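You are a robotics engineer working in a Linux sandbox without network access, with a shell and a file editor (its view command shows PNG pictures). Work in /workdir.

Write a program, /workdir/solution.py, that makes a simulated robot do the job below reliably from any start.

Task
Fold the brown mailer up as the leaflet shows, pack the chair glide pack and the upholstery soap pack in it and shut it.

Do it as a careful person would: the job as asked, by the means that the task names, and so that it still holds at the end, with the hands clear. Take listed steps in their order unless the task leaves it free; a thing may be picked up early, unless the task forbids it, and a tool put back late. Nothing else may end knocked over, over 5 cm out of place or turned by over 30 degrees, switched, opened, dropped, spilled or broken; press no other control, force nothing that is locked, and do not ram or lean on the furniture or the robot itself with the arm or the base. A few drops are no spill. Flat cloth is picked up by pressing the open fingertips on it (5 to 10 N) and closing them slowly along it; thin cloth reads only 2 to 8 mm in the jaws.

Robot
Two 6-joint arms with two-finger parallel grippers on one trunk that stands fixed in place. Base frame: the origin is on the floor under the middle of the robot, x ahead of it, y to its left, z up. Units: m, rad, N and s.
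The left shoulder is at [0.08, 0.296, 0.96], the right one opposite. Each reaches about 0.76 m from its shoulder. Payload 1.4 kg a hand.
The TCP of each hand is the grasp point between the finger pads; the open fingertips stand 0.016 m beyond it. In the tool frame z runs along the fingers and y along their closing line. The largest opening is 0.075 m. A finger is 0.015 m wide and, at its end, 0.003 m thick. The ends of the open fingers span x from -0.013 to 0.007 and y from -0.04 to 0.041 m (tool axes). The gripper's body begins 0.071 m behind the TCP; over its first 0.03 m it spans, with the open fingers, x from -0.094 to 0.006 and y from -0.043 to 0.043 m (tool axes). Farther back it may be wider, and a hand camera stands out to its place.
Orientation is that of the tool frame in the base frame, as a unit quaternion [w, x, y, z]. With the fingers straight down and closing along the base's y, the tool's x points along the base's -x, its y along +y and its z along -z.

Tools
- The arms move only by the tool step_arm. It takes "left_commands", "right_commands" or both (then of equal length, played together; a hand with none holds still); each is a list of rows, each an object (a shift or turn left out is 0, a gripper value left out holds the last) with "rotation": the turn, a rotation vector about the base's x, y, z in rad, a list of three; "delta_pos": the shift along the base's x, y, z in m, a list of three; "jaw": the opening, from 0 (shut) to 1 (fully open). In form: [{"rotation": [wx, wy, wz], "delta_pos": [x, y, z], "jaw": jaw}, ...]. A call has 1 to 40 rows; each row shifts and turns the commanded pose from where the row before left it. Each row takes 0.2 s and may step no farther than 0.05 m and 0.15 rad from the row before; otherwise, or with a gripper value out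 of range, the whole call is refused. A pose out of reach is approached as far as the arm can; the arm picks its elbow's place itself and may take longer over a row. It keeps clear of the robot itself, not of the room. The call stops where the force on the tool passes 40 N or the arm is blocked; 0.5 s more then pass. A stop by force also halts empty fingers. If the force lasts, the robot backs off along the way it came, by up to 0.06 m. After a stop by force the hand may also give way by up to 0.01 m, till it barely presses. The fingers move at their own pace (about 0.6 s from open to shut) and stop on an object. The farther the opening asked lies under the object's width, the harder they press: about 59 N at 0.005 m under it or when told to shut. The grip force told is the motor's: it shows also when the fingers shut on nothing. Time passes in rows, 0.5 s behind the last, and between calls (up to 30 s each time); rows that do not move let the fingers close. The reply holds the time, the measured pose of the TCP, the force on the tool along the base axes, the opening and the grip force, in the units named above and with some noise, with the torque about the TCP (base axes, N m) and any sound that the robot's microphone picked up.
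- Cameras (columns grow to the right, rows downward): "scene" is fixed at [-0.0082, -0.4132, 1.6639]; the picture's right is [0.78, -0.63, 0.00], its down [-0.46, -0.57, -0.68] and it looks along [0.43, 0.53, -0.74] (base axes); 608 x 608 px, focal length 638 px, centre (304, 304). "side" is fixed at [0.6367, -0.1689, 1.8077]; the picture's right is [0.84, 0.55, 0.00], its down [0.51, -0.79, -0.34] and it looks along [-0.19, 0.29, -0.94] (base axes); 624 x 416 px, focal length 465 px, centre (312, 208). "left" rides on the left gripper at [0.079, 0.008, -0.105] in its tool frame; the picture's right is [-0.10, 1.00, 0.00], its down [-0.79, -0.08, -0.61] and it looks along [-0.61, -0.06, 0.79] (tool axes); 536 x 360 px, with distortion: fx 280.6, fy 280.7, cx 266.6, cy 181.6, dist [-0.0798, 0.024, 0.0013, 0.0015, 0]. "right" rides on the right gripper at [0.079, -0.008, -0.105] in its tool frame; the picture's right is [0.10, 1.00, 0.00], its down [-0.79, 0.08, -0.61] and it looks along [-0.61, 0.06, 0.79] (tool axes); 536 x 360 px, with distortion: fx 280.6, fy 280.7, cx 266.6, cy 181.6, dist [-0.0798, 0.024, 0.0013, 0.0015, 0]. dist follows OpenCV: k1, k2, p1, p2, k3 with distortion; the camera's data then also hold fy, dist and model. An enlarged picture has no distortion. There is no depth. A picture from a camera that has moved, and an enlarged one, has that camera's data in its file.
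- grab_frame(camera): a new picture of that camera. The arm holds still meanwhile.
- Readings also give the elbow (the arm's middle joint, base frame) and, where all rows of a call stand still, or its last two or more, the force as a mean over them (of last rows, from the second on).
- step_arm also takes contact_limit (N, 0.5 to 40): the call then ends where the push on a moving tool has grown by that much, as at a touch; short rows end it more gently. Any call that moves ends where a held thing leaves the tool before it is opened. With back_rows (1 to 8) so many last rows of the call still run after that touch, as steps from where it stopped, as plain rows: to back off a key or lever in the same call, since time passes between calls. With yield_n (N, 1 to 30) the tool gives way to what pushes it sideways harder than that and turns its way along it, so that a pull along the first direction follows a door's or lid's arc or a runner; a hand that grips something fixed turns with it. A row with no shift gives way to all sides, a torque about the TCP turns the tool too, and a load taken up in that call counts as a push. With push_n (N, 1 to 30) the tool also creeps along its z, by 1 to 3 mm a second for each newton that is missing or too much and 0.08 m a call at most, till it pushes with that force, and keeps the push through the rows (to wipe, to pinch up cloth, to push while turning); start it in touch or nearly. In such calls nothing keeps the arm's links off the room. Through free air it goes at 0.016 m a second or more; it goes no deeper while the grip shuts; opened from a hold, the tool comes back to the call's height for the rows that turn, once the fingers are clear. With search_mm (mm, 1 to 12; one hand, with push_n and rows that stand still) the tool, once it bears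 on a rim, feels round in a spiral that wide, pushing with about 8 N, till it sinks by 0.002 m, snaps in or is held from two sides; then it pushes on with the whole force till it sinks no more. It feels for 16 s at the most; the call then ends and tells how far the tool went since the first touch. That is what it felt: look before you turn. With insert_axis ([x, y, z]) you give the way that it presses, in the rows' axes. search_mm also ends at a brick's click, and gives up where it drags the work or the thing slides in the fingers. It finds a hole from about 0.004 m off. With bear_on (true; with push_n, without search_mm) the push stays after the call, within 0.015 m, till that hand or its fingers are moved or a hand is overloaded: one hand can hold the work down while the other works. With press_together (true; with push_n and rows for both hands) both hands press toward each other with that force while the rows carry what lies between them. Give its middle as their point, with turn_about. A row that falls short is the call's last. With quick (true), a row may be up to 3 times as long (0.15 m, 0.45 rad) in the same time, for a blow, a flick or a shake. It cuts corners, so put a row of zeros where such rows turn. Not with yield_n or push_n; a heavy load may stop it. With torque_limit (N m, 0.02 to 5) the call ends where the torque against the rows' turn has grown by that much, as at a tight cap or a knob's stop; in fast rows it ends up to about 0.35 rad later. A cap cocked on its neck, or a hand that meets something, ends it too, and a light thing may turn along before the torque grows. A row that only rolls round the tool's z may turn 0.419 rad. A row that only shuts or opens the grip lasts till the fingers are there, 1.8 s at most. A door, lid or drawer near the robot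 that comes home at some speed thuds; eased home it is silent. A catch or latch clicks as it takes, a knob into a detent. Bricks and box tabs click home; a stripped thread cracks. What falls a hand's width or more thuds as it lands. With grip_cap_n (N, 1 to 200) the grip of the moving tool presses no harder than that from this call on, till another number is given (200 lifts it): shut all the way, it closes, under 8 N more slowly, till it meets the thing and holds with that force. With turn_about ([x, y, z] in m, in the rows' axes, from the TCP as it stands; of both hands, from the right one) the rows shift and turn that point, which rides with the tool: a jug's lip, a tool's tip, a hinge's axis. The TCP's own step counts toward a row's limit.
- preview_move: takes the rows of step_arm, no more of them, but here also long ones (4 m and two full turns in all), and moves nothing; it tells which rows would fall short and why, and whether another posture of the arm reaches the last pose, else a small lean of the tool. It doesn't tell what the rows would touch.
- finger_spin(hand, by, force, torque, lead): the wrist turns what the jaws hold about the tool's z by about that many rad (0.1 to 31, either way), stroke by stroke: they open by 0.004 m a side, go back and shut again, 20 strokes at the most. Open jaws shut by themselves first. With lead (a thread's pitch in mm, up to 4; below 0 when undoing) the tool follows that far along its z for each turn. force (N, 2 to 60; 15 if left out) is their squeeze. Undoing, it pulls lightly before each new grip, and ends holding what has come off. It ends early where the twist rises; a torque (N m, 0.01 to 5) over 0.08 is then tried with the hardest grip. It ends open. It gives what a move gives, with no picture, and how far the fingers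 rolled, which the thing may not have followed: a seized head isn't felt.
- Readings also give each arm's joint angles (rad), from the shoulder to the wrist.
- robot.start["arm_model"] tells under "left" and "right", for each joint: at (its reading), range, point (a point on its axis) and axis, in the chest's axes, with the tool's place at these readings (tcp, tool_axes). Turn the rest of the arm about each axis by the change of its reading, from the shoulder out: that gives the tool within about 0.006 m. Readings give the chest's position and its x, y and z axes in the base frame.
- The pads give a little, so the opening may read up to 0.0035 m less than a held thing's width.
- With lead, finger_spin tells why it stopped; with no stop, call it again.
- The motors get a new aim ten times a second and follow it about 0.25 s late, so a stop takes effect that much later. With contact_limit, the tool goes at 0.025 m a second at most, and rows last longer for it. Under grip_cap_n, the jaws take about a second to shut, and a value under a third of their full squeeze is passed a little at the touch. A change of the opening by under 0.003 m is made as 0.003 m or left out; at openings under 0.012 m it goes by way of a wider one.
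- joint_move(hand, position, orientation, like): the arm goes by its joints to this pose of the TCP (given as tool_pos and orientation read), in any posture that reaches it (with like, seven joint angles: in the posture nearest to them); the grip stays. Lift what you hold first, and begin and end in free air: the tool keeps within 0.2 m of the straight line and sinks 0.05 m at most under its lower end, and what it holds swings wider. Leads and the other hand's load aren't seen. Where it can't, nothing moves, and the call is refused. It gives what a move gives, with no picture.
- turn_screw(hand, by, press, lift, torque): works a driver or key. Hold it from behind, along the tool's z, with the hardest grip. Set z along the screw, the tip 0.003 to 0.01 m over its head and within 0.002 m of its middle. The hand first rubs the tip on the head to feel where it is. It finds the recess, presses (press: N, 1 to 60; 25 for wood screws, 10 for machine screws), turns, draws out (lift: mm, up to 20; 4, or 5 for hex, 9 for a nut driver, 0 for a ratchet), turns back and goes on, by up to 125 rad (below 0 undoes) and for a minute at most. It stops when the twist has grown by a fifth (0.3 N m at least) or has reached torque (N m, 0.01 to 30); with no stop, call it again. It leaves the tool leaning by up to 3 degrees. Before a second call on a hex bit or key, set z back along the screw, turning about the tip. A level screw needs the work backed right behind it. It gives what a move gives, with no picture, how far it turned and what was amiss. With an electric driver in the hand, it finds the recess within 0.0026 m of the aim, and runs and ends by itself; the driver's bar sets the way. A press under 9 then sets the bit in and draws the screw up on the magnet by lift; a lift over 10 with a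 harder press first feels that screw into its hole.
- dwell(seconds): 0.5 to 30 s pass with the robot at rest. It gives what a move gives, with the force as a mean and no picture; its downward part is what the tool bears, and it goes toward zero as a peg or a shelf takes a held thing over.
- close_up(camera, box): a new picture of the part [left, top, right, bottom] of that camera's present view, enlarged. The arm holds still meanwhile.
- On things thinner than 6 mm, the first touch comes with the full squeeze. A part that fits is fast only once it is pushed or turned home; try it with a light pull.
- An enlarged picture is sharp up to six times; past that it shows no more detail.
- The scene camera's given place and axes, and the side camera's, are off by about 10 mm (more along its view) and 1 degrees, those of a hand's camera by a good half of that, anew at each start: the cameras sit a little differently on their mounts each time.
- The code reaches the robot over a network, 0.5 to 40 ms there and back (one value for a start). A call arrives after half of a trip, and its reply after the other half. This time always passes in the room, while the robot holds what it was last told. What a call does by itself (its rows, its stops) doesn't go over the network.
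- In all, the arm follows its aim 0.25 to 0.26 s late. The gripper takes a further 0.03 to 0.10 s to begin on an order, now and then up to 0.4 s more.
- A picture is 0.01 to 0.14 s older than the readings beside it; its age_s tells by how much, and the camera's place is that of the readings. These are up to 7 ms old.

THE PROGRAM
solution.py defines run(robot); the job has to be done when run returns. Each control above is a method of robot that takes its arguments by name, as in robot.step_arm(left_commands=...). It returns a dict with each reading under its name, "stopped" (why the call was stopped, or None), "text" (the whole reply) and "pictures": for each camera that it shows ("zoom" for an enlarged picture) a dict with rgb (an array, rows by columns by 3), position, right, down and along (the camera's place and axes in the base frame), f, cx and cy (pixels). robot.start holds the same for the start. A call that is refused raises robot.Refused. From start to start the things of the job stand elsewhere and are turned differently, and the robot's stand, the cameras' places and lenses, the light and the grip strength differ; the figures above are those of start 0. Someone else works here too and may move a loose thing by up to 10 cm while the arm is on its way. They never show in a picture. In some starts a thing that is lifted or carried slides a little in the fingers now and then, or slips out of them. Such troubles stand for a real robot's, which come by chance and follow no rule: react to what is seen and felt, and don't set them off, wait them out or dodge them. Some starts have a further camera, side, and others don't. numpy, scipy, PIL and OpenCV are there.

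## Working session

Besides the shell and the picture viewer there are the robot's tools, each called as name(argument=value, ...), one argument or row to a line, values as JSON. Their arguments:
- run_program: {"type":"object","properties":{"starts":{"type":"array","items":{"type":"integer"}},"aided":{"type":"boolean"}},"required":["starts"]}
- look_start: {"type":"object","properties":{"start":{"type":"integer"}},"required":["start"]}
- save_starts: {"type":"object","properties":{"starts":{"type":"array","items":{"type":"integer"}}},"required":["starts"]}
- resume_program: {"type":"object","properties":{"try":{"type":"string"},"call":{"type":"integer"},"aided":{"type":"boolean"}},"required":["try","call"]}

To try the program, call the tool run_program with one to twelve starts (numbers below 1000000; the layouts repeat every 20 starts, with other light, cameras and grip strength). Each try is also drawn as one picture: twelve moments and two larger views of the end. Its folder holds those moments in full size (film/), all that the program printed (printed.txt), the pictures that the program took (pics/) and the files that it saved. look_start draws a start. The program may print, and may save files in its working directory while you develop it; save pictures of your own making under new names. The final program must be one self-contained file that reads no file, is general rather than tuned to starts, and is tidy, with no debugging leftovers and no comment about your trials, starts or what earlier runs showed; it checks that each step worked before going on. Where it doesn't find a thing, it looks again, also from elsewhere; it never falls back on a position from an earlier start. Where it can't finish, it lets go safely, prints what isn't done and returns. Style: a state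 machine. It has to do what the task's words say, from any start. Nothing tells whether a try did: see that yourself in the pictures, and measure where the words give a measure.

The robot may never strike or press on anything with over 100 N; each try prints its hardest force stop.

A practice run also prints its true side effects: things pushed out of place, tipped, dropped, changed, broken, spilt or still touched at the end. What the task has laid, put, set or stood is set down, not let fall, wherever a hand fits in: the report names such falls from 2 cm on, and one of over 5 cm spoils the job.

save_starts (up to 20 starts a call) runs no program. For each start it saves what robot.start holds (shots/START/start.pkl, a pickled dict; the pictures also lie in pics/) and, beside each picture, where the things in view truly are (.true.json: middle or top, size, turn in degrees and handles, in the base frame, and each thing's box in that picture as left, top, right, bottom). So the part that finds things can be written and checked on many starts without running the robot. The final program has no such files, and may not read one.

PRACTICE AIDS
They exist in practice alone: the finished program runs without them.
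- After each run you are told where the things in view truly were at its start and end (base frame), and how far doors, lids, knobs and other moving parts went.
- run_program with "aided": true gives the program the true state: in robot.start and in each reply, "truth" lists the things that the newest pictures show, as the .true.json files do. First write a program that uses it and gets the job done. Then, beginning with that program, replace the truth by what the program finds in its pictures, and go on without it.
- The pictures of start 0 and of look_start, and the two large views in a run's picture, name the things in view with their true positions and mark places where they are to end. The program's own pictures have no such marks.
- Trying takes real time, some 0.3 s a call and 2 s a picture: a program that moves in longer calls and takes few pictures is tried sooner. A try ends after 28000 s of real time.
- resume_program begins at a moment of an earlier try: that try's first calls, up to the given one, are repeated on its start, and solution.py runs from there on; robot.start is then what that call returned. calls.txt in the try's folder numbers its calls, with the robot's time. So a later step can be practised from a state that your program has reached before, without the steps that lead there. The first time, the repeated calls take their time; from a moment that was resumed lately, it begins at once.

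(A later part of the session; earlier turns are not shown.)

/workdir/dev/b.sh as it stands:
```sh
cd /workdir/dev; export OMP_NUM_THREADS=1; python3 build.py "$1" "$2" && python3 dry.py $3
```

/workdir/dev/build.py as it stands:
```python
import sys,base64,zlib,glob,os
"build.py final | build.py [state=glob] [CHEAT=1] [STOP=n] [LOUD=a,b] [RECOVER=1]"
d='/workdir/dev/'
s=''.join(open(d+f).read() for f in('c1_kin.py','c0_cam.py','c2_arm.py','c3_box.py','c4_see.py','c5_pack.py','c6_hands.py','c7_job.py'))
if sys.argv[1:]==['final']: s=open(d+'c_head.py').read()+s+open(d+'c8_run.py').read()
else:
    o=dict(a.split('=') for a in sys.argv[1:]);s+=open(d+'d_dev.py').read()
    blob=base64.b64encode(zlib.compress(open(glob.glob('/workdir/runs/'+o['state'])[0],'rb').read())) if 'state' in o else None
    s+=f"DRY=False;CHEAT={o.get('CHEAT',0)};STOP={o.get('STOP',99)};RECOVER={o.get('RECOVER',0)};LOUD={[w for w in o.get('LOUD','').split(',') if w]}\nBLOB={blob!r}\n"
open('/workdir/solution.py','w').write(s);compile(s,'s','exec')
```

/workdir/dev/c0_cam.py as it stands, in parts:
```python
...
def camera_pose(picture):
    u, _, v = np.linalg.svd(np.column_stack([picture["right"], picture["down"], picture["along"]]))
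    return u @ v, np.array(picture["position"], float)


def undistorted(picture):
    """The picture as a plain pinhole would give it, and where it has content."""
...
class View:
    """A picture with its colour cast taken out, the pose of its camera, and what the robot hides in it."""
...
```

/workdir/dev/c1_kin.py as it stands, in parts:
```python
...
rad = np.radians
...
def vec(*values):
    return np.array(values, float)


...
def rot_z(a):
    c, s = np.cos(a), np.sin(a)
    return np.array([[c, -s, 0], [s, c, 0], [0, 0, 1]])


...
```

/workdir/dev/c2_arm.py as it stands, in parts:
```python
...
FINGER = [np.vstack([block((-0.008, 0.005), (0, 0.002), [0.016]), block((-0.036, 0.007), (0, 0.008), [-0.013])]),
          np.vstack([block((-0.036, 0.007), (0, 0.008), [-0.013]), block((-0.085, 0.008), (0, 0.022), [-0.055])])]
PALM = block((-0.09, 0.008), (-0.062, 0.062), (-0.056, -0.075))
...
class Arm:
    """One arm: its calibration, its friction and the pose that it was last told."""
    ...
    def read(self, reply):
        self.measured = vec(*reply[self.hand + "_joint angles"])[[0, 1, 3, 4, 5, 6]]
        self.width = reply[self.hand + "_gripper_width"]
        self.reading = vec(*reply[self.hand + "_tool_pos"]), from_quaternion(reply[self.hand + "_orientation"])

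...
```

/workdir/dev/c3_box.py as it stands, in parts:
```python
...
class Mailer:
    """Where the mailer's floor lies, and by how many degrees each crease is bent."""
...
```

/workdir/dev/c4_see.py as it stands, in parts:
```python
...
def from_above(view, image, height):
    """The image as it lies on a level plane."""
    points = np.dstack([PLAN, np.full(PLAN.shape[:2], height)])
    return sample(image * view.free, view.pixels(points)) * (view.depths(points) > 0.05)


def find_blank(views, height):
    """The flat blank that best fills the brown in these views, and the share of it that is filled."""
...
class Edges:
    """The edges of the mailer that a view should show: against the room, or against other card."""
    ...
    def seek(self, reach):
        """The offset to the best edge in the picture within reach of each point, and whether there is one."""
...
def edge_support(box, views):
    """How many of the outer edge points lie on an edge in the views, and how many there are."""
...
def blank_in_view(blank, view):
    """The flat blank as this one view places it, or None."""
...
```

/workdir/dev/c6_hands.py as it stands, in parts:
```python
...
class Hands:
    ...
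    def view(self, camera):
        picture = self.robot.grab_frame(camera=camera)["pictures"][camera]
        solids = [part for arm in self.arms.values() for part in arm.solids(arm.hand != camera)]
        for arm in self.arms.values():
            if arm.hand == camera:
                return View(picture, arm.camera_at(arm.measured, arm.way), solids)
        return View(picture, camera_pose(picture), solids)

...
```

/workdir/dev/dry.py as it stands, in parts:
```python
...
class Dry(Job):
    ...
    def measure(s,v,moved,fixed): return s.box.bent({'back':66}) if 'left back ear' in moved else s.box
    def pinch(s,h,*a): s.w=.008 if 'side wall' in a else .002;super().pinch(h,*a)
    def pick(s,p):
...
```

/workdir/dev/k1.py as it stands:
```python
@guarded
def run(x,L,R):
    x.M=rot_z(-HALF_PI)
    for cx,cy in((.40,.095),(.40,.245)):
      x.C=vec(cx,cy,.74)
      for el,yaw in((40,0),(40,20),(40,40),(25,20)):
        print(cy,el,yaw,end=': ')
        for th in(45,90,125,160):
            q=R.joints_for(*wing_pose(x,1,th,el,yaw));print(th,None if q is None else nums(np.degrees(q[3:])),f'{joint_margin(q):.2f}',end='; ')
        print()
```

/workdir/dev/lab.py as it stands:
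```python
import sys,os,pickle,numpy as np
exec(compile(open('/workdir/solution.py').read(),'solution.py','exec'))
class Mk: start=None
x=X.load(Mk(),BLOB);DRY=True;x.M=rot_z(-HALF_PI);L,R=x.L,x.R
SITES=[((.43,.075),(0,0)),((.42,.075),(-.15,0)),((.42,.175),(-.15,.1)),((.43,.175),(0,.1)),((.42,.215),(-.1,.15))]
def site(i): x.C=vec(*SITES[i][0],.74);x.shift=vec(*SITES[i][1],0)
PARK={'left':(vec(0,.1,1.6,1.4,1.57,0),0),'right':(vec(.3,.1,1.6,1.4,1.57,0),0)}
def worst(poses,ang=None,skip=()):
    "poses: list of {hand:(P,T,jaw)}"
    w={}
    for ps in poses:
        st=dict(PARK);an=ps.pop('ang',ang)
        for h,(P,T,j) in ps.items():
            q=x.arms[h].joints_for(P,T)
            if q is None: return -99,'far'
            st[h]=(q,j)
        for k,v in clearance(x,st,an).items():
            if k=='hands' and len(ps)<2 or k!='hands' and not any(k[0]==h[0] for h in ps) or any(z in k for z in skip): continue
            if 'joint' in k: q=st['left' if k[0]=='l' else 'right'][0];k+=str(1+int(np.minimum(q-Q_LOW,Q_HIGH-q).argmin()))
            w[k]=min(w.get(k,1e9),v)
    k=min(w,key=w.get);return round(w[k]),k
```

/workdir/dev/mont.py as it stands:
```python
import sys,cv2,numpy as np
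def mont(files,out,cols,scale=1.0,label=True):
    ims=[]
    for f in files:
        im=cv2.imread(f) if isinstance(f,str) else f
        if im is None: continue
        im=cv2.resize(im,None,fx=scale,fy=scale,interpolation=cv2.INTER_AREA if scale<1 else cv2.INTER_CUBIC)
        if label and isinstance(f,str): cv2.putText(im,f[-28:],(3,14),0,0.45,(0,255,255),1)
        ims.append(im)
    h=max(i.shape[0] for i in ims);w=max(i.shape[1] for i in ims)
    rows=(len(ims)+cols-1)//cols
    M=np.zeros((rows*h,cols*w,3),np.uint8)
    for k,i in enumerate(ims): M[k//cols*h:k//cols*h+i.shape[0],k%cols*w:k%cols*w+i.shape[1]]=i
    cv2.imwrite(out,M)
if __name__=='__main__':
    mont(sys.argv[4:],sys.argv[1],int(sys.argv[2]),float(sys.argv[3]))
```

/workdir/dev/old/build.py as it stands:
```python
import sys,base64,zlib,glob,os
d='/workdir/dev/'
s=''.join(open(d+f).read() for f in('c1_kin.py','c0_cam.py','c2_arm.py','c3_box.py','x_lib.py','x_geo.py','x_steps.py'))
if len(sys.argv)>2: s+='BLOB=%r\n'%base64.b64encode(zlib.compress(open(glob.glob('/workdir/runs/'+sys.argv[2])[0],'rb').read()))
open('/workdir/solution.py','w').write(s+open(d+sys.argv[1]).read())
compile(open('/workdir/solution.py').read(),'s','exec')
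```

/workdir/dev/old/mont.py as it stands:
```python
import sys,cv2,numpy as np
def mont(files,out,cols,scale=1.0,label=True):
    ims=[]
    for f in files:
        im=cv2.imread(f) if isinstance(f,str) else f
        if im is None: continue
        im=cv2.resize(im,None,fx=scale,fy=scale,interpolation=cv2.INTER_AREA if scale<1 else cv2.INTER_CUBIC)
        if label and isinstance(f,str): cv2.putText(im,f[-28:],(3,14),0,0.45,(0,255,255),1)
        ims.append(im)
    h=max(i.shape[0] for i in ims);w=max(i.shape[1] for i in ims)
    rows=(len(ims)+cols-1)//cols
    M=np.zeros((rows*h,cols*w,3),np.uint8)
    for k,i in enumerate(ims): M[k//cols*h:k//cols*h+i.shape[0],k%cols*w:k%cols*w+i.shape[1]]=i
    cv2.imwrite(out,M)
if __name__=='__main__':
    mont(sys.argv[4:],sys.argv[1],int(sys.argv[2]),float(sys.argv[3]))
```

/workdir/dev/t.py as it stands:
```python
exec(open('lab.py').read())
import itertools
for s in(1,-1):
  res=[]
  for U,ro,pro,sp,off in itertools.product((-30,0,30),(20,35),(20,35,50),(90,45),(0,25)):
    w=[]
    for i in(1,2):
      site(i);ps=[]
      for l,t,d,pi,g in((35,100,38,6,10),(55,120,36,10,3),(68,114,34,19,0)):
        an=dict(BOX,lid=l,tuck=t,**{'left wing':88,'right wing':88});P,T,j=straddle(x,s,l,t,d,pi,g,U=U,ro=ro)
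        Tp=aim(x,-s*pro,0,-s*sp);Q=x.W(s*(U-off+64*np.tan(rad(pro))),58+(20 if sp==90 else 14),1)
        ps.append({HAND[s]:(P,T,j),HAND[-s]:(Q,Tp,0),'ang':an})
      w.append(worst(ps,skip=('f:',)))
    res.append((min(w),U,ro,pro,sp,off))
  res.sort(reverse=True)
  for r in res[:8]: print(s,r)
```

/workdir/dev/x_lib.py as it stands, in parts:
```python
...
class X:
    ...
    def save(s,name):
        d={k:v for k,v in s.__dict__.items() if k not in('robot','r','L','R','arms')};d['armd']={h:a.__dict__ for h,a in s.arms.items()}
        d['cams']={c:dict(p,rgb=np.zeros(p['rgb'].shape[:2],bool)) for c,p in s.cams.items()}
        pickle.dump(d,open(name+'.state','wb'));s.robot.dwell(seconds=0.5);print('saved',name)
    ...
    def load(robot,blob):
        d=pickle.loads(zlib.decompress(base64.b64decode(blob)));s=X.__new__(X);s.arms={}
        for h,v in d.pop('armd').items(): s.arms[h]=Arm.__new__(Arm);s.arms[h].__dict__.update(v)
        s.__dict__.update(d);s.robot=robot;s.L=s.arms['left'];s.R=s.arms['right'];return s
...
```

```bash
cd /workdir/dev; mkdir -p old; mv e*.py x_*.py lab.py b.sh k0.py k1.py t.py t2.py t3.py vis0.py old/ 2>/dev/null; rm -f res9.pkl; sed -i "s/'side wall' in a else/a[4]=='side wall' else/" dry.py; export OMP_NUM_THREADS=1; python3 build.py; (time python3 dry.py 0 99 9 3 2 4 5 > /tmp/d1.txt 2>&1) 2>&1 | grep real & python3 dry.py 0 99 8 10 14 15 17 18 > /tmp/d2.txt 2>&1; wait; cat /tmp/d1.txt /tmp/d2.txt
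```

```text
real	1m42.950s
9 [0.534 0.146] 895 s [5] l:roller=-3 [16] l~tuck=6 lean=-39 [17] lean=-42 l~tuck=6
3 [0.382 0.098] 881 s [4] l:roller=10 [5] l:roller=-14 [8] l:roller=0 [10] l:roller=11 [16] l~tuck=6 lean=-32 [17] lean=-32 l~tuck=6
2 [0.382 0.194] 885 s [4] l:roller=9 [5] l:J4=0 l:roller=-18 [8] l:roller=0 [10] l:roller=11 [16] l~tuck=6 lean=-32 [17] r~right wing=8 lean=-32 l~tuck=6
Traceback (most recent call last):
  File "solution.py", line 1326, in fold_front_and_back
  File "solution.py", line 999, in come_to
  File "solution.py", line 419, in line
Unfinished: a place is out of the right hand's reach: [0.574 0.123 0.988] None
fold the front and back walls: a place is out of the right hand's reach: [0.574 0.123 0.988] None
4 [0.386 0.25 ] 247 s [4] l:roller=9 [5] l:roller=-15
5 [0.382 0.194] 888 s [4] l:roller=9 [5] l:J4=0 l:roller=-18 [8] l:roller=0 [10] l:roller=11 [16] l~tuck=6 lean=-32 [17] lean=-45 l~tuck=6
8 [0.386 0.146] 890 s [4] l:roller=10 [5] l:roller=-18 [8] l:roller=0 [10] l:roller=12 [16] l~tuck=6 lean=-32 [17] r:tray=9 lean=-32 l~tuck=6
Traceback (most recent call last):
  File "solution.py", line 1032, in pinch
  File "solution.py", line 998, in come_to
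  File "solution.py", line 428, in swing
Unfinished: a place is out of the left hand's reach: [0.426 0.491 0.831] None
fold the front and back walls: a place is out of the left hand's reach: [0.426 0.491 0.831] None
10 [0.486 0.294] 205 s [4] l:roller=10
Traceback (most recent call last):
  File "solution.py", line 1326, in fold_front_and_back
  File "solution.py", line 999, in come_to
  File "solution.py", line 419, in line
Unfinished: a place is out of the right hand's reach: [0.574 0.115 0.988] None
fold the front and back walls: a place is out of the right hand's reach: [0.574 0.115 0.988] None
14 [0.382 0.242] 250 s [4] l:roller=9 [5] l:roller=-18
Traceback (most recent call last):
  File "solution.py", line 1326, in fold_front_and_back
  File "solution.py", line 999, in come_to
  File "solution.py", line 419, in line
Unfinished: a place is out of the right hand's reach: [0.574 0.123 0.988] None
fold the front and back walls: a place is out of the right hand's reach: [0.574 0.123 0.988] None
15 [0.434 0.25 ] 250 s [1] l:roller=12 [4] l:roller=10 [5] l:J4=10 l:roller=-18
Traceback (most recent call last):
  File "solution.py", line 1032, in pinch
  File "solution.py", line 998, in come_to
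  File "solution.py", line 428, in swing
Unfinished: a place is out of the left hand's reach: [0.374 0.491 0.831] [-0.636  1.103  0.834  1.659  1.237 -0.753]
fold the front and back walls: a place is out of the left hand's reach: [0.374 0.491 0.831] [-0.636  1.103  0.834  1.659  1.237 -0.753]
17 [0.434 0.294] 213 s [4] l:roller=10
18 [0.434 0.146] 888 s [4] l:roller=10 [5] l:roller=-18 [8] l:roller=7 [16] l~tuck=6 lean=-32 [17] lean=-32 l~tuck=6
```

```bash
cd /workdir/dev; python3 -c "
import pickle,numpy as np
np.set_printoptions(precision=3,suppress=True,linewidth=200)
L=pickle.load(open('layouts.pkl','rb'))
for n in range(20):
    l=L[n];m=l['mat'];print(n,m[:2],'C',(l['C']-m)[:2],round(l['yaw']),*[(np.round((np.array(p['centre'])-m)*1e3).astype(int).tolist(),round(p['yaw'])) for p in l['packs'].values()])
"; cat old/x_geo.py | head -40
```

```text
0 [0.434 0.246] C [-0.087 -0.004] -117 ([132, -447, 9], 147) ([113, -270, 9], 93)
1 [0.482 0.246] C [-0.071 -0.005] -68 ([104, -332, 9], 142) ([168, -440, 9], -49)
2 [0.382 0.194] C [-0.136 -0.016] -94 ([136, -437, 9], -131) ([126, -272, 9], 26)
3 [0.382 0.098] C [-0.045  0.046] -59 ([97, -430, 9], -25) ([186, -295, 9], -113)
4 [0.386 0.25 ] C [-0.122  0.03 ] -92 ([133, -482, 9], -118) ([94, -305, 9], 78)
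5 [0.382 0.194] C [-0.136 -0.043] -70 ([110, -420, 9], 79) ([307, -258, 9], -140)
6 [0.382 0.246] C [-0.071  0.012] -100 ([135, -315, 9], 130) ([122, -434, 9], 93)
7 [0.534 0.15 ] C [-0.068  0.041] -80 ([105, -395, 9], 55) ([96, -264, 9], 68)
8 [0.386 0.146] C [-0.088  0.004] -83 ([154, -309, 9], 112) ([58, -266, 9], 74)
9 [0.534 0.146] C [-0.063  0.052] -90 ([169, -400, 9], -159) ([152, -262, 9], -6)
10 [0.486 0.294] C [-0.129 -0.034] -91 ([122, -437, 9], 125) ([113, -326, 9], 128)
11 [0.482 0.194] C [-0.093 -0.04 ] -112 ([132, -364, 9], -14) ([115, -455, 9], -176)
12 [0.386 0.194] C [-0.072 -0.026] -96 ([120, -445, 9], -11) ([141, -304, 9], 33)
13 [0.434 0.198] C [-0.134  0.007] -87 ([84, -463, 9], 146) ([91, -274, 9], 61)
14 [0.382 0.242] C [-0.068 -0.009] -125 ([206, -417, 9], 80) ([71, -361, 9], 110)
15 [0.434 0.25 ] C [-0.064  0.042] -54 ([159, -343, 9], 78) ([80, -267, 9], -94)
16 [0.382 0.15 ] C [-0.084  0.026] -76 ([131, -429, 9], -92) ([93, -287, 9], -5)
17 [0.434 0.294] C [-0.103 -0.001] -73 ([125, -325, 9], -140) ([106, -490, 9], -91)
18 [0.434 0.146] C [-0.087 -0.005] -60 ([205, -303, 9], -97) ([77, -297, 9], 91)
19 [0.386 0.198] C [-0.066 -0.04 ] -70 ([100, -318, 9], 67) ([226, -370, 9], -4)
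# ---- clearance checks (dev only)
from scipy.spatial import ConvexHull,cKDTree
def _hull_pts(V,step):
    V=np.array(V,float);h=ConvexHull(V);P=[]
    for a,b,c in V[h.simplices]:
        n=int(max(np.linalg.norm(a-b),np.linalg.norm(a-c),np.linalg.norm(b-c))/step)+1
        P+=[a+(b-a)*i/n+(c-a)*j/n for i in range(n+1) for j in range(n+1-i)]
    P=np.array(P);_,k=np.unique((P/(step*.7)).round(),axis=0,return_index=True);return np.vstack([P[k],V])
def _box(x0,x1,y,z0,z1,step=.012): return _hull_pts([(a,b,c) for a in(x0,x1) for b in(-y,y) for c in(z0,z1)],step)
_G={}
def hand_pts(arm,q,jaw):
    if not _G:
        _G['f']=np.vstack([_hull_pts(F,.005) for F in FING])
        _G['b']=np.vstack([_box(-.094,.006,.043,-.071,-.1),_box(-.085,.0,.06,-.1,-.125),_box(-.078,-.01,.035,-.125,-.2),_box(.06,.1,.024,-.095,-.135),_box(0,.07,.015,-.12,-.14)])
    p,T=arm.pose_at(q);f=np.vstack([(_G['f']+[0,jaw*.0375,0])*[1,s,1] for s in(1,-1)])
    pts=chain(arm.hand,q)[0];links=np.vstack([np.linspace(pts[i],pts[i+1],10) for i in(1,2,3)])
    return p+f@T.T,p+_G['b']@T.T,links,f[:,2]<0.016-.02
def panel_dist(x,P,ang,name):
    A,t=panel_frame(name,ang);Q=(((P-x.C)@x.M)*1e3-t)@A;poly=PANELS[name][3]
    a=poly;d=np.roll(poly,-1,0)-a;w=Q[:,None,:2]-a;s=np.clip((w*d).sum(2)/(d*d).sum(1),0,1);e=np.linalg.norm(w-s[...,None]*d,axis=2).min(1)
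    cr=((a[:,1]>Q[:,None,1])!=((a+d)[:,1]>Q[:,None,1]))&(w[...,0]<d[:,0]*w[...,1]/(d[:,1]+1e-12));e[cr.sum(1)%2==1]=0
    return np.hypot(e,np.maximum(np.abs(Q[:,2]-1.5)-1.5,0)).min()
def clearance(x,st,ang=None):
    "st: {hand:(q,jaw)} -> dict of clearances in mm"
    H={h:hand_pts(x.arms[h],*st[h]) for h in st};o={}
    l,r=H['left'],H['right'];A=np.vstack(l[:2]);B=np.vstack(r[:2]);tb=cKDTree(B)
    o['hands']=1e3*min(tb.query(A)[0].min(),cKDTree(r[1]).query(l[1])[0].min()-.02,tb.query(l[2])[0].min()-.04,cKDTree(r[2]).query(A)[0].min()-.04,cKDTree(r[2]).query(l[2])[0].min()-.08)
    for h,(f,b,k,shaft) in H.items():
        o[h[0]+':table']=1e3*(b[:,2].min()-.74);P=np.vstack([f,b]);o[h[0]+':joint']=300*joint_margin(st[h][0])
        o[h[0]+':plate']=1e3*np.hypot(np.maximum(P[:,0]-.17,0),np.maximum(np.abs(P[:,2]-.87)-.02,0)).min()
        D=getattr(x,'shift',vec(0,0,0));cyl=lambda P:np.hypot(np.maximum(np.linalg.norm((P-D)[:,:2]-[.55,.455],axis=1)-.034,0),np.maximum(P[:,2]-.923,0)).min()
        o[h[0]+':roller']=1e3*min(cyl(P),cyl(k)-.04);Q=P-D
        o[h[0]+':tray']=1e3*np.linalg.norm(np.maximum(np.abs(Q-[.435,-.235,.752])-[.108,.108,.013],0),axis=1).min()+8
        o[h[0]+':leaflet']=1e3*(((Q-[.75,0,.74])@[-.87,0,.5]).min())
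        for n in PANELS if ang else():
            o[h[0]+'b:'+n]=panel_dist(x,b,ang,n);o[h[0]+'f:'+n]=panel_dist(x,f[shaft],ang,n)+8
    return o
def check(x,paths,ang=None,lim=14):
    st={h:(a.q,a.jaw) for h,a in x.arms.items()};w={};n=max(len(p.rows) for p in paths)
    for k in list(range(0,n,3))+[n-1]:
```

View /workdir/shots/10/pics/000_scene.png

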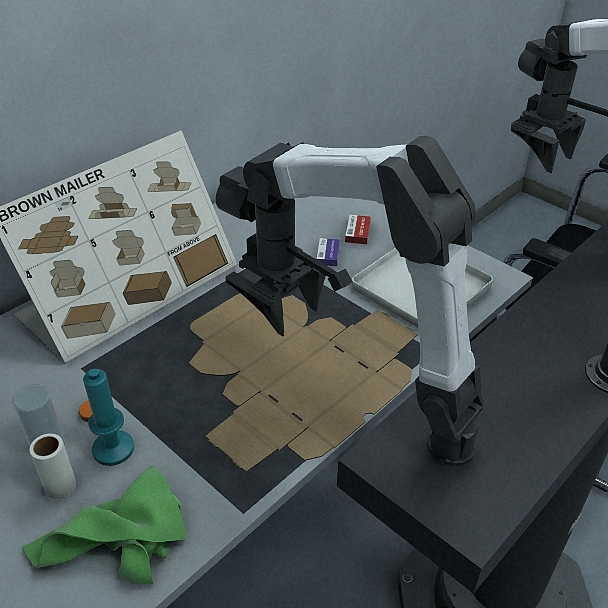

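```bash
cd /workdir/dev; python3 build.py STOP=5 CHEAT=0 LOUD=ready
```

```text
(no output)
```

run_program(
  starts=[10,3],
  aided=true,
)

```text
start 10: the program ran to its end; ended at 31 s after 13 calls; force stops 0; side effects: none; picture: runs/064_start10/film.png
truly, at the start (base frame, m): brown mailer middle [0.357, 0.26, 0.741], turned -91.0 degrees; chair glide pack middle [0.608, -0.143, 0.749], turned 125.0 degrees; brown mailer inside top [0.361, 0.26, 0.743], turned -91.0 degrees; upholstery soap pack middle [0.599, -0.032, 0.749], turned 128.0 degrees; brown mailer left outer wall middle [0.358, 0.385, 0.741], turned to -0.0 degrees (shut 90.0, open 0.0); brown mailer left front ear middle [0.271, 0.376, 0.741], turned to -0.0 degrees (shut 90.0, open 0.0); brown mailer left wall top middle [0.358, 0.42, 0.741], turned to 0.0 degrees (shut 90.0, open 0.0); brown mailer front wall middle [0.269, 0.261, 0.741], turned to 0.0 degrees (shut 90.0, open 0.0); brown mailer left back ear middle [0.444, 0.374, 0.741], turned to 0.0 degrees (shut 90.0, open 0.0); brown mailer back wall middle [0.445, 0.259, 0.741], turned to -0.0 degrees (shut 90.0, open 0.0); brown mailer left inner wall middle [0.359, 0.454, 0.741], turned to 0.0 degrees (shut 90.0, open 0.0); brown mailer left lid wing middle [0.532, 0.363, 0.741], turned to 0.0 degrees (shut 90.0, open 0.0); brown mailer right outer wall middle [0.355, 0.135, 0.741], turned to -0.0 degrees (shut 90.0, open 0.0); brown mailer lid middle [0.531, 0.258, 0.741], turned to -0.0 degrees (shut 90.0, open 0.0); brown mailer right front ear middle [0.269, 0.146, 0.741], turned to -0.0 degrees (shut 90.0, open 0.0); brown mailer right back ear middle [0.442, 0.144, 0.741], turned to 0.0 degrees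 (shut 90.0, open 0.0)
truly, at the end (base frame, m): brown mailer middle [0.357, 0.26, 0.741], turned -91.0 degrees; chair glide pack middle [0.608, -0.143, 0.749], turned 125.0 degrees; brown mailer inside top [0.361, 0.26, 0.743], turned -91.0 degrees; upholstery soap pack middle [0.599, -0.032, 0.749], turned 128.0 degrees; brown mailer left inner wall middle [0.359, 0.454, 0.741], turned to 0.0 degrees (shut 90.0, open 0.0); brown mailer left wall top middle [0.358, 0.42, 0.741], turned to 0.0 degrees (shut 90.0, open 0.0); brown mailer left front ear middle [0.271, 0.376, 0.741], turned to -0.0 degrees (shut 90.0, open 0.0); brown mailer left outer wall middle [0.358, 0.385, 0.741], turned to -0.0 degrees (shut 90.0, open 0.0); brown mailer left back ear middle [0.444, 0.374, 0.741], turned to 0.0 degrees (shut 90.0, open 0.0); green cloth middle [0.353, 0.677, 0.763], its own corners [[0.264, 0.704, 0.742], [0.349, 0.638, 0.741], [0.283, 0.631, 0.747], [0.445, 0.802, 0.745]], 22% lying open; brown mailer front wall middle [0.269, 0.261, 0.741], turned to 0.0 degrees (shut 90.0, open 0.0); teal lint roller middle [0.5, 0.605, 0.832], turned -90.0 degrees; white tray middle [0.385, -0.085, 0.752], turned -90.0 degrees; brown mailer back wall middle [0.445, 0.259, 0.741], turned to -0.0 degrees (shut 90.0, open 0.0); brown mailer left lid wing middle [0.532, 0.363, 0.741], turned to 0.0 degrees (shut 90.0, open 0.0); sticky roll middle [0.5, 0.705, 0.79], turned -90.0 degrees
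truly, parts that move: brown mailer left outer wall turns from 90 (shut) to 0 (open) degrees: -0 at the start, -0 to -0 on the way, -0 at the end; brown mailer left front ear turns from 90 (shut) to 0 (open) degrees: -0 at the start, -0 to -0 on the way, -0 at the end; brown mailer left wall top turns from 90 (shut) to 0 (open) degrees: 0 at the start, 0 to 0 on the way, 0 at the end; brown mailer front wall turns from 90 (shut) to 0 (open) degrees: 0 at the start, 0 to 0 on the way, 0 at the end; brown mailer left back ear turns from 90 (shut) to 0 (open) degrees: 0 at the start, 0 to 0 on the way, 0 at the end; brown mailer back wall turns from 90 (shut) to 0 (open) degrees: -0 at the start, -0 to -0 on the way, -0 at the end; brown mailer left inner wall turns from 90 (shut) to 0 (open) degrees: 0 at the start, 0 to 0 on the way, 0 at the end; brown mailer left lid wing turns from 90 (shut) to 0 (open) degrees: 0 at the start, 0 to 0 on the way, 0 at the end
[0] find the mailer call 0 t0
  cal 0 []
find the mailer: the views of the blank do not agree
HALT
calls 13 t31 real 27

start 3: the program ran to its end; ended at 60 s after 20 calls; force stops 0; side effects: none; picture: runs/064_start3/film.png
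truly, at the start (base frame, m): brown mailer middle [0.337, 0.144, 0.741], turned -59.0 degrees; chair glide pack middle [0.479, -0.332, 0.749], turned -25.0 degrees; brown mailer inside top [0.34, 0.146, 0.743], turned -59.0 degrees; upholstery soap pack middle [0.568, -0.197, 0.749], turned -113.0 degrees; brown mailer front wall middle [0.262, 0.098, 0.741], turned to 0.0 degrees (shut 90.0, open 0.0); brown mailer left front ear middle [0.203, 0.197, 0.741], turned to -0.0 degrees (shut 90.0, open 0.0); brown mailer left outer wall middle [0.271, 0.251, 0.741], turned to -0.0 degrees (shut 90.0, open 0.0); brown mailer back wall middle [0.412, 0.19, 0.741], turned to -0.0 degrees (shut 90.0, open 0.0); brown mailer right front ear middle [0.323, 0.001, 0.741], turned to -0.0 degrees (shut 90.0, open 0.0); brown mailer right outer wall middle [0.402, 0.037, 0.741], turned to -0.0 degrees (shut 90.0, open 0.0); brown mailer left wall top middle [0.253, 0.28, 0.741], turned to 0.0 degrees (shut 90.0, open 0.0); brown mailer left back ear middle [0.351, 0.287, 0.741], turned to 0.0 degrees (shut 90.0, open 0.0); brown mailer right back ear middle [0.471, 0.091, 0.741], turned to 0.0 degrees (shut 90.0, open 0.0); brown mailer right wall top middle [0.42, 0.008, 0.741], turned to 0.0 degrees (shut 90.0, open 0.0); brown mailer left inner wall middle [0.235, 0.31, 0.741], turned to 0.0 degrees (shut 90.0, open 0.0); brown mailer lid middle [0.485, 0.235, 0.741], turned to -0.0 degrees (shut 90.0, open 0.0)
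truly, at the end (base frame, m): brown mailer middle [0.337, 0.144, 0.741], turned -59.0 degrees; chair glide pack middle [0.479, -0.332, 0.749], turned -25.0 degrees; brown mailer inside top [0.34, 0.146, 0.743], turned -59.0 degrees; upholstery soap pack middle [0.568, -0.197, 0.749], turned -113.0 degrees; brown mailer right back ear middle [0.471, 0.091, 0.741], turned to 0.0 degrees (shut 90.0, open 0.0); brown mailer left back ear middle [0.351, 0.287, 0.741], turned to 0.0 degrees (shut 90.0, open 0.0); brown mailer right outer wall middle [0.402, 0.037, 0.741], turned to -0.0 degrees (shut 90.0, open 0.0); brown mailer left outer wall middle [0.271, 0.251, 0.741], turned to -0.0 degrees (shut 90.0, open 0.0); brown mailer right wall top middle [0.42, 0.008, 0.741], turned to 0.0 degrees (shut 90.0, open 0.0); brown mailer right lid wing middle [0.541, 0.145, 0.741], turned to 0.0 degrees (shut 90.0, open 0.0); brown mailer left lid wing middle [0.431, 0.325, 0.741], turned to 0.0 degrees (shut 90.0, open 0.0); brown mailer left wall top middle [0.253, 0.28, 0.741], turned to 0.0 degrees (shut 90.0, open 0.0); brown mailer right inner wall middle [0.438, -0.022, 0.741], turned to 0.0 degrees (shut 90.0, open 0.0); teal lint roller middle [0.4, 0.405, 0.832], turned -90.0 degrees; brown mailer back wall middle [0.412, 0.19, 0.741], turned to -0.0 degrees (shut 90.0, open 0.0); brown mailer left inner wall middle [0.235, 0.31, 0.741], turned to 0.0 degrees (shut 90.0, open 0.0)
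truly, parts that move: brown mailer front wall turns from 90 (shut) to 0 (open) degrees: 0 at the start, 0 to 0 on the way, 0 at the end; brown mailer left front ear turns from 90 (shut) to 0 (open) degrees: -0 at the start, -0 to -0 on the way, -0 at the end; brown mailer left outer wall turns from 90 (shut) to 0 (open) degrees: -0 at the start, -0 to -0 on the way, -0 at the end; brown mailer back wall turns from 90 (shut) to 0 (open) degrees: -0 at the start, -0 to -0 on the way, -0 at the end; brown mailer right front ear turns from 90 (shut) to 0 (open) degrees: -0 at the start, -0 to -0 on the way, -0 at the end; brown mailer right outer wall turns from 90 (shut) to 0 (open) degrees: -0 at the start, -0 to -0 on the way, -0 at the end; brown mailer left wall top turns from 90 (shut) to 0 (open) degrees: 0 at the start, 0 to 0 on the way, 0 at the end; brown mailer left back ear turns from 90 (shut) to 0 (open) degrees: 0 at the start, 0 to 0 on the way, 0 at the end
[0] find the mailer call 0 t0
  cal 6 [0.3]
  gauge (7,-1,0) 0.3 mat [0.39  0.098 0.74 ]
[1] lay it ready call 19 t55
work
    state.act()
    ~~~~~~~~~^^
  File "solution.py", line 1223, in centre
    self.fly(*(self.path(s).grip(0).travel(*pose(s, chosen[s], start, 60)) for s in chosen))
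    ~~~~~~~~^^^^^^^^^^^^^^^^^^^^^^^^^^^^^^^^^^^^^^^^^^^^^^^^^^^^^^^^^^^^^^^^^^^^^^^^^^^^^^^^
  File "solution.py", line 992, in fly
    self.go(*(path.wait(2) for path in paths), **options)
    ~~~~~~~^^^^^^^^^^^^^^^^^^^^^^^^^^^^^^^^^^^^^^^^^^^^^^
  File "solution.py", line 1831, in go
    _,A=s.truth(-1);old=s.__dict__.setdefault('old',{});o=[f'{SH[n]}={a:.0f}' for n,a in A.items() if abs(a-old.get(n,0))>=2];old.update({n:a for n,a in A.items() if abs(a-old.get(n,0))>=2})
        ~~~~~~~^^^^
  File "solution.py", line 1792, in truth
    m=s.T['brown mailer'];R,t=s.G;A={n:s.T[k]['now'] for n,k in TRUE.items() if s.fresh.get(k,-1)>=since}
                                       ~~~^^^
KeyError: 'brown mailer tuck flap'

calls 20 t60 real 53
```

```bash
cd /workdir/dev; cat m.sh; ls /workdir/runs/064_start10 /workdir/runs/064_start10/pics; ./m.sh 064_start10 3 0.8
```

```text
#!/bin/bash
# m.sh run cols scale [from] : montage of the run's zoom pictures
d=$(ls -d /workdir/runs/$1*|head -1); cd $d/pics
f=$(for i in *.png; do n=$((10#${i%%_*})); if [ $n -ge ${4:-1} ] && [ $n -le ${5:-99999} ]; then echo $i; fi; done)
python3 /workdir/dev/mont.py /workdir/v/a.png $2 $3 $f; echo $f
/workdir/runs/064_start10:
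calls.txt
film
film.png
pics
printed.txt
solution.py

/workdir/runs/064_start10/pics:
000_left.json
000_left.png
000_right.json
000_right.png
000_scene.json
000_scene.png
000_side.json
000_side.png
002_left.json
002_left.png
003_right.json
003_right.png
004_scene.json
004_scene.png
006_left.json
006_left.png
010_left.json
010_left.png
014_left.json
014_left.png
017_side.json
017_side.png
002_left.png 003_right.png 004_scene.png 006_left.png 010_left.png 014_left.png 017_side.png
```

View /workdir/v/a.png

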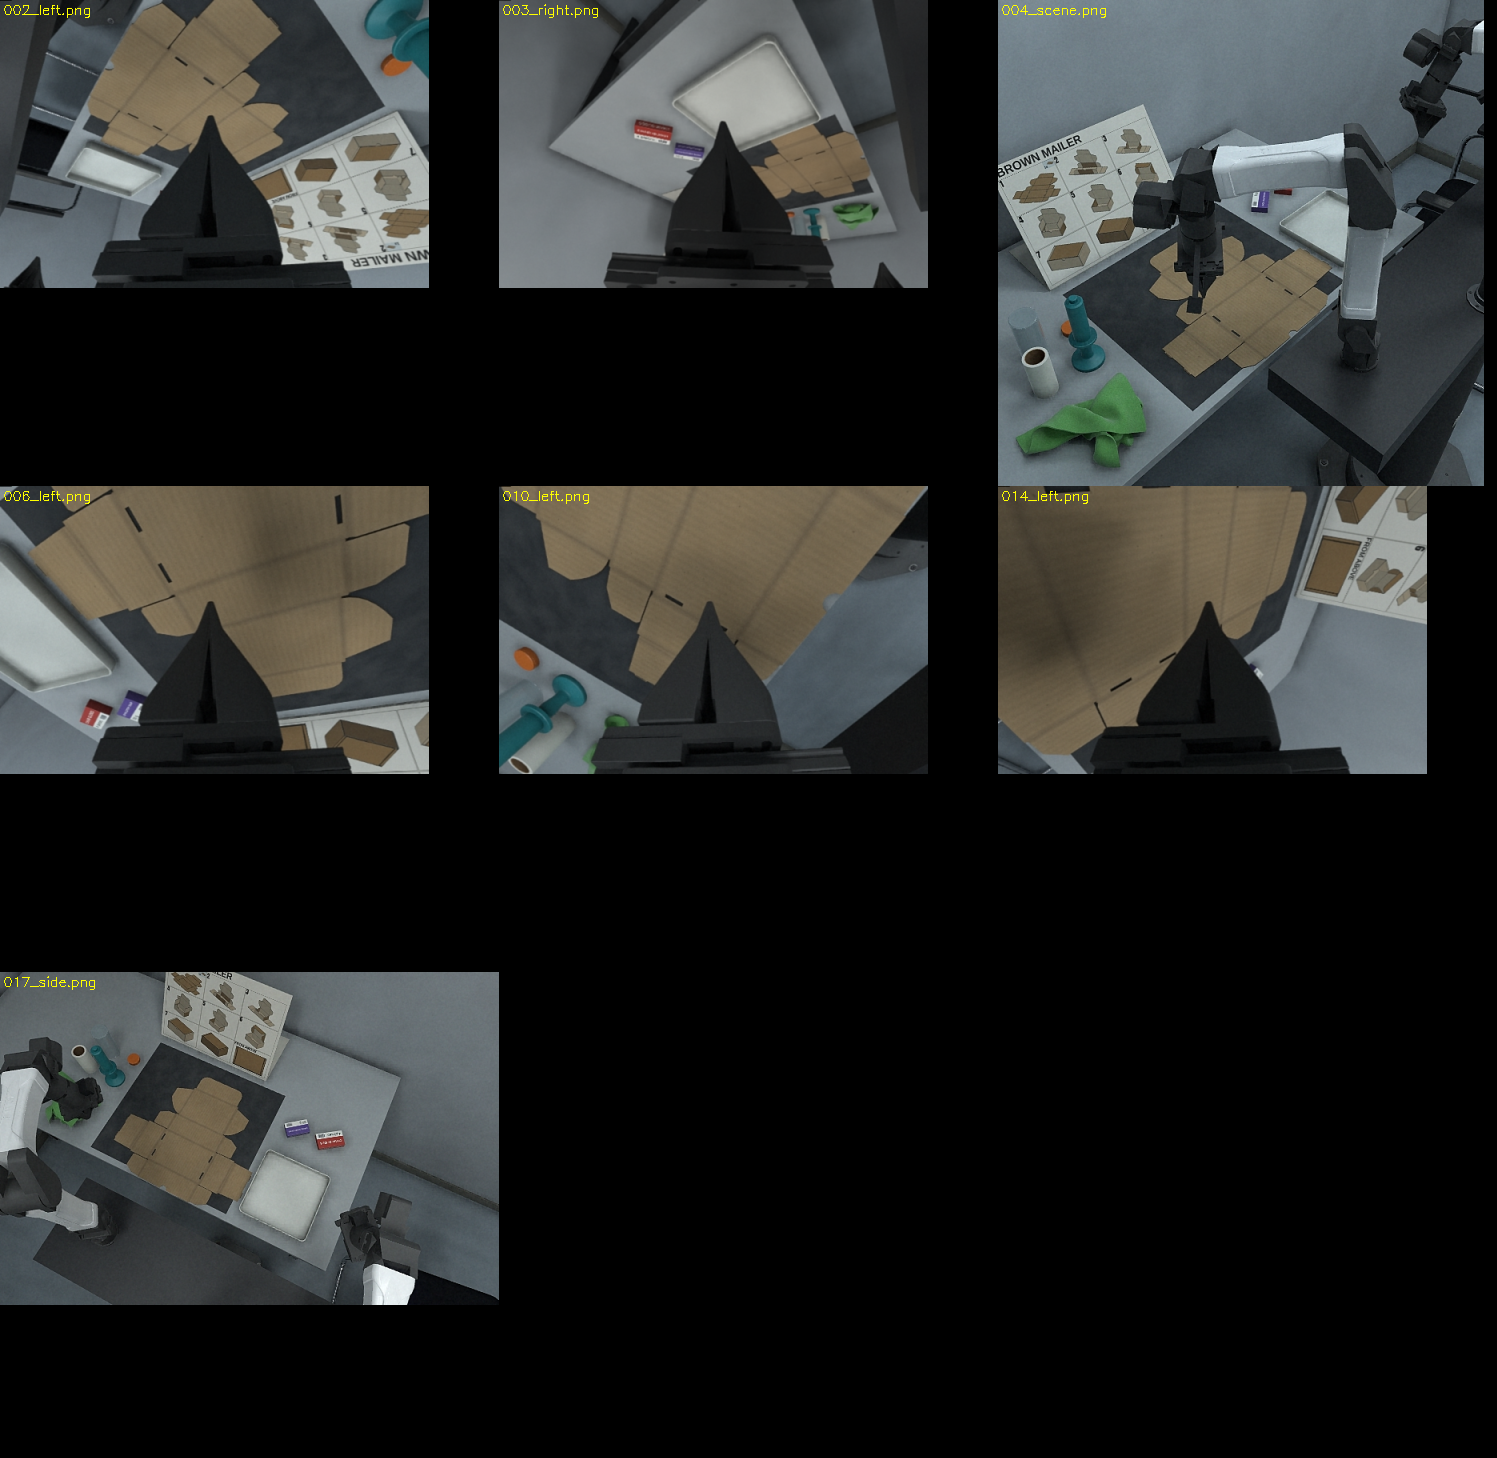

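```bash
cd /workdir/dev; cat > lib.py <<'EOF'
import sys,pickle,os,glob,json,zlib,time,numpy as np
from PIL import Image
exec(compile(''.join(open('/workdir/dev/'+f).read() for f in('c1_kin.py','c0_cam.py','c2_arm.py','c3_box.py','c4_see.py','c5_pack.py','c6_hands.py','c7_job.py')),'all','exec'))
np.set_printoptions(precision=3,suppress=True,linewidth=200)
def mk(c,v): o=c.__new__(c);o.__dict__.update(v);return o
def load(f): return pickle.loads(zlib.decompress(open(f,'rb').read()))
def draw(view,raw,boxes,scale=1.5):
    im=np.clip(undistorted(raw)[0]*1.3,0,255).astype(np.uint8);im[view.free<.5]//=2
    im=cv2.resize(im,None,fx=scale,fy=scale,interpolation=cv2.INTER_CUBIC)
    for b,c in zip(boxes,((255,0,0),(0,255,0),(0,128,255))):
        if b is None: continue
        e=Edges(view,b);off,found=e.seek(np.full(len(e.pixels),3.0))
        for p,o,f,out in zip(e.pixels,off,found,e.outer): cv2.circle(im,tuple(int(x) for x in p*scale),1,c if f and abs(o)<2 or c==(255,0,0) else (255,255,0) if out else (255,0,255),-1)
    return im
def sheet(ims,cols,name='/workdir/v/a.png'):
    h=max(i.shape[0] for i in ims);w=max(i.shape[1] for i in ims);S=np.zeros((h*((len(ims)-1)//cols+1),w*cols,3),np.uint8)
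    for k,i in enumerate(ims): S[k//cols*h:k//cols*h+i.shape[0],k%cols*w:k%cols*w+i.shape[1]]=i
    Image.fromarray(S).save(name)
EOF
cat /workdir/runs/064_start10/pics/006_left.json; cat > t.py <<'EOF'
from lib import *
st=pickle.load(open('/workdir/shots/10/start.pkl','rb'));arm=Arm('left',st)
ims=[]
for f in('006_left','010_left','014_left'):
    d='/workdir/runs/064_start10/pics/'+f;p=json.load(open(d+'.json'));p['rgb']=np.array(Image.open(d+'.png'))[...,:3]
    A,t=camera_pose(p);T=A@arm.mount[0].T;P=t-T@arm.mount[1]
    parts_=[P+c@T.T for c in [part*(1,s,1) for part in FINGER for s in(1,-1)]+[PALM]]
    v=View(p,(A,t),parts_);b=Mailer(vec(.357,.26,.74),rot_z(rad(-91)))
    t0=time.time();g=blank_in_view(b,v);print(g and (g.centre,g.yaw,edge_support(g,[v])),time.time()-t0)
    ims+=[draw(v,p,[b,g],1),np.dstack([v.card*255]*3).astype(np.uint8)]
sheet(ims,2)
EOF
OMP_NUM_THREADS=1 python3 t.py
```

```text
{"position": [0.3123, 0.2878, 0.9599], "right": [0.4501, 0.8875, -0.0984], "down": [0.6984, -0.2812, 0.6581], "along": [0.5564, -0.3649, -0.7465], "f": 280.6, "cx": 266.6, "cy": 181.6, "fy": 280.7, "dist": [-0.0798, 0.024, 0.0013, 0.0015, 0], "model": "radial", "age_s": 0.033}(array([0.355, 0.261, 0.743]), np.float64(-1.638022941255207), (np.int64(204), np.int64(210))) 0.786724328994751
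(array([0.356, 0.25 , 0.745]), np.float64(-1.6350426082218992), (np.int64(169), np.int64(170))) 0.669180154800415
None 0.8498961925506592
```

View /workdir/v/a.png

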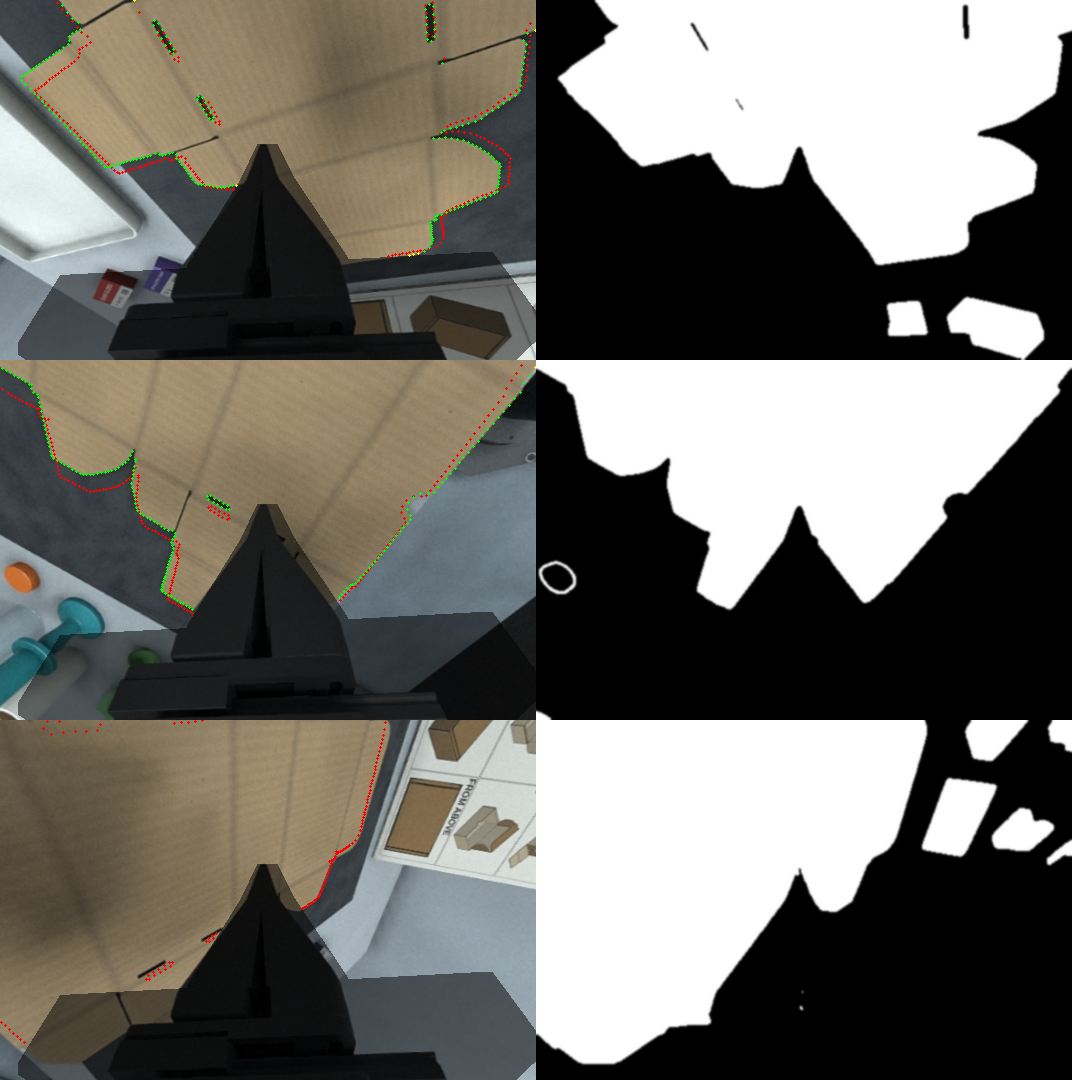

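```bash
cd /workdir/dev; cat >> lib.py <<'EOF'
def picview(d,arms=None):
    p=json.load(open(d+'.json'));p['rgb']=np.array(Image.open(d+'.png'))[...,:3];A,t=camera_pose(p);parts_=[]
    h=d.split('_')[-1]
    if h in('left','right'):
        arm=Arm(h,pickle.load(open('/workdir/shots/10/start.pkl','rb')));T=A@arm.mount[0].T;P=t-T@arm.mount[1]
        parts_=[P+c@T.T for c in [part*(1,s,1) for part in FINGER for s in(1,-1)]+[PALM]]
    v=View(p,(A,t),parts_);v.pic=p;return v
EOF
cat > t.py <<'EOF'
from lib import *
V=[picview('/workdir/runs/064_start10/pics/'+f) for f in('002_left','003_right','004_scene')]
for vs in(V,V[:1],V[1:2],V[2:]):
    t0=time.time();b,s=find_blank(vs,.74);print(b.centre,np.degrees(b.yaw),s,time.time()-t0)
sheet([np.dstack([from_above(v,v.card,.74)*255 for v in V]).astype(np.uint8)[::-1,::-1].repeat(2,0).repeat(2,1)],1)
EOF
OMP_NUM_THREADS=1 python3 t.py
```

```text
[0.422 0.318 0.74 ] 165.0 0.9426517 1.4549992084503174
[0.354 0.262 0.74 ] -95.0 0.83003646 1.366666555404663
[0.35  0.286 0.74 ] -90.00000000000001 0.82721156 1.3464200496673584
[0.382 0.21  0.74 ] -90.00000000000001 0.83376426 1.2489628791809082
```

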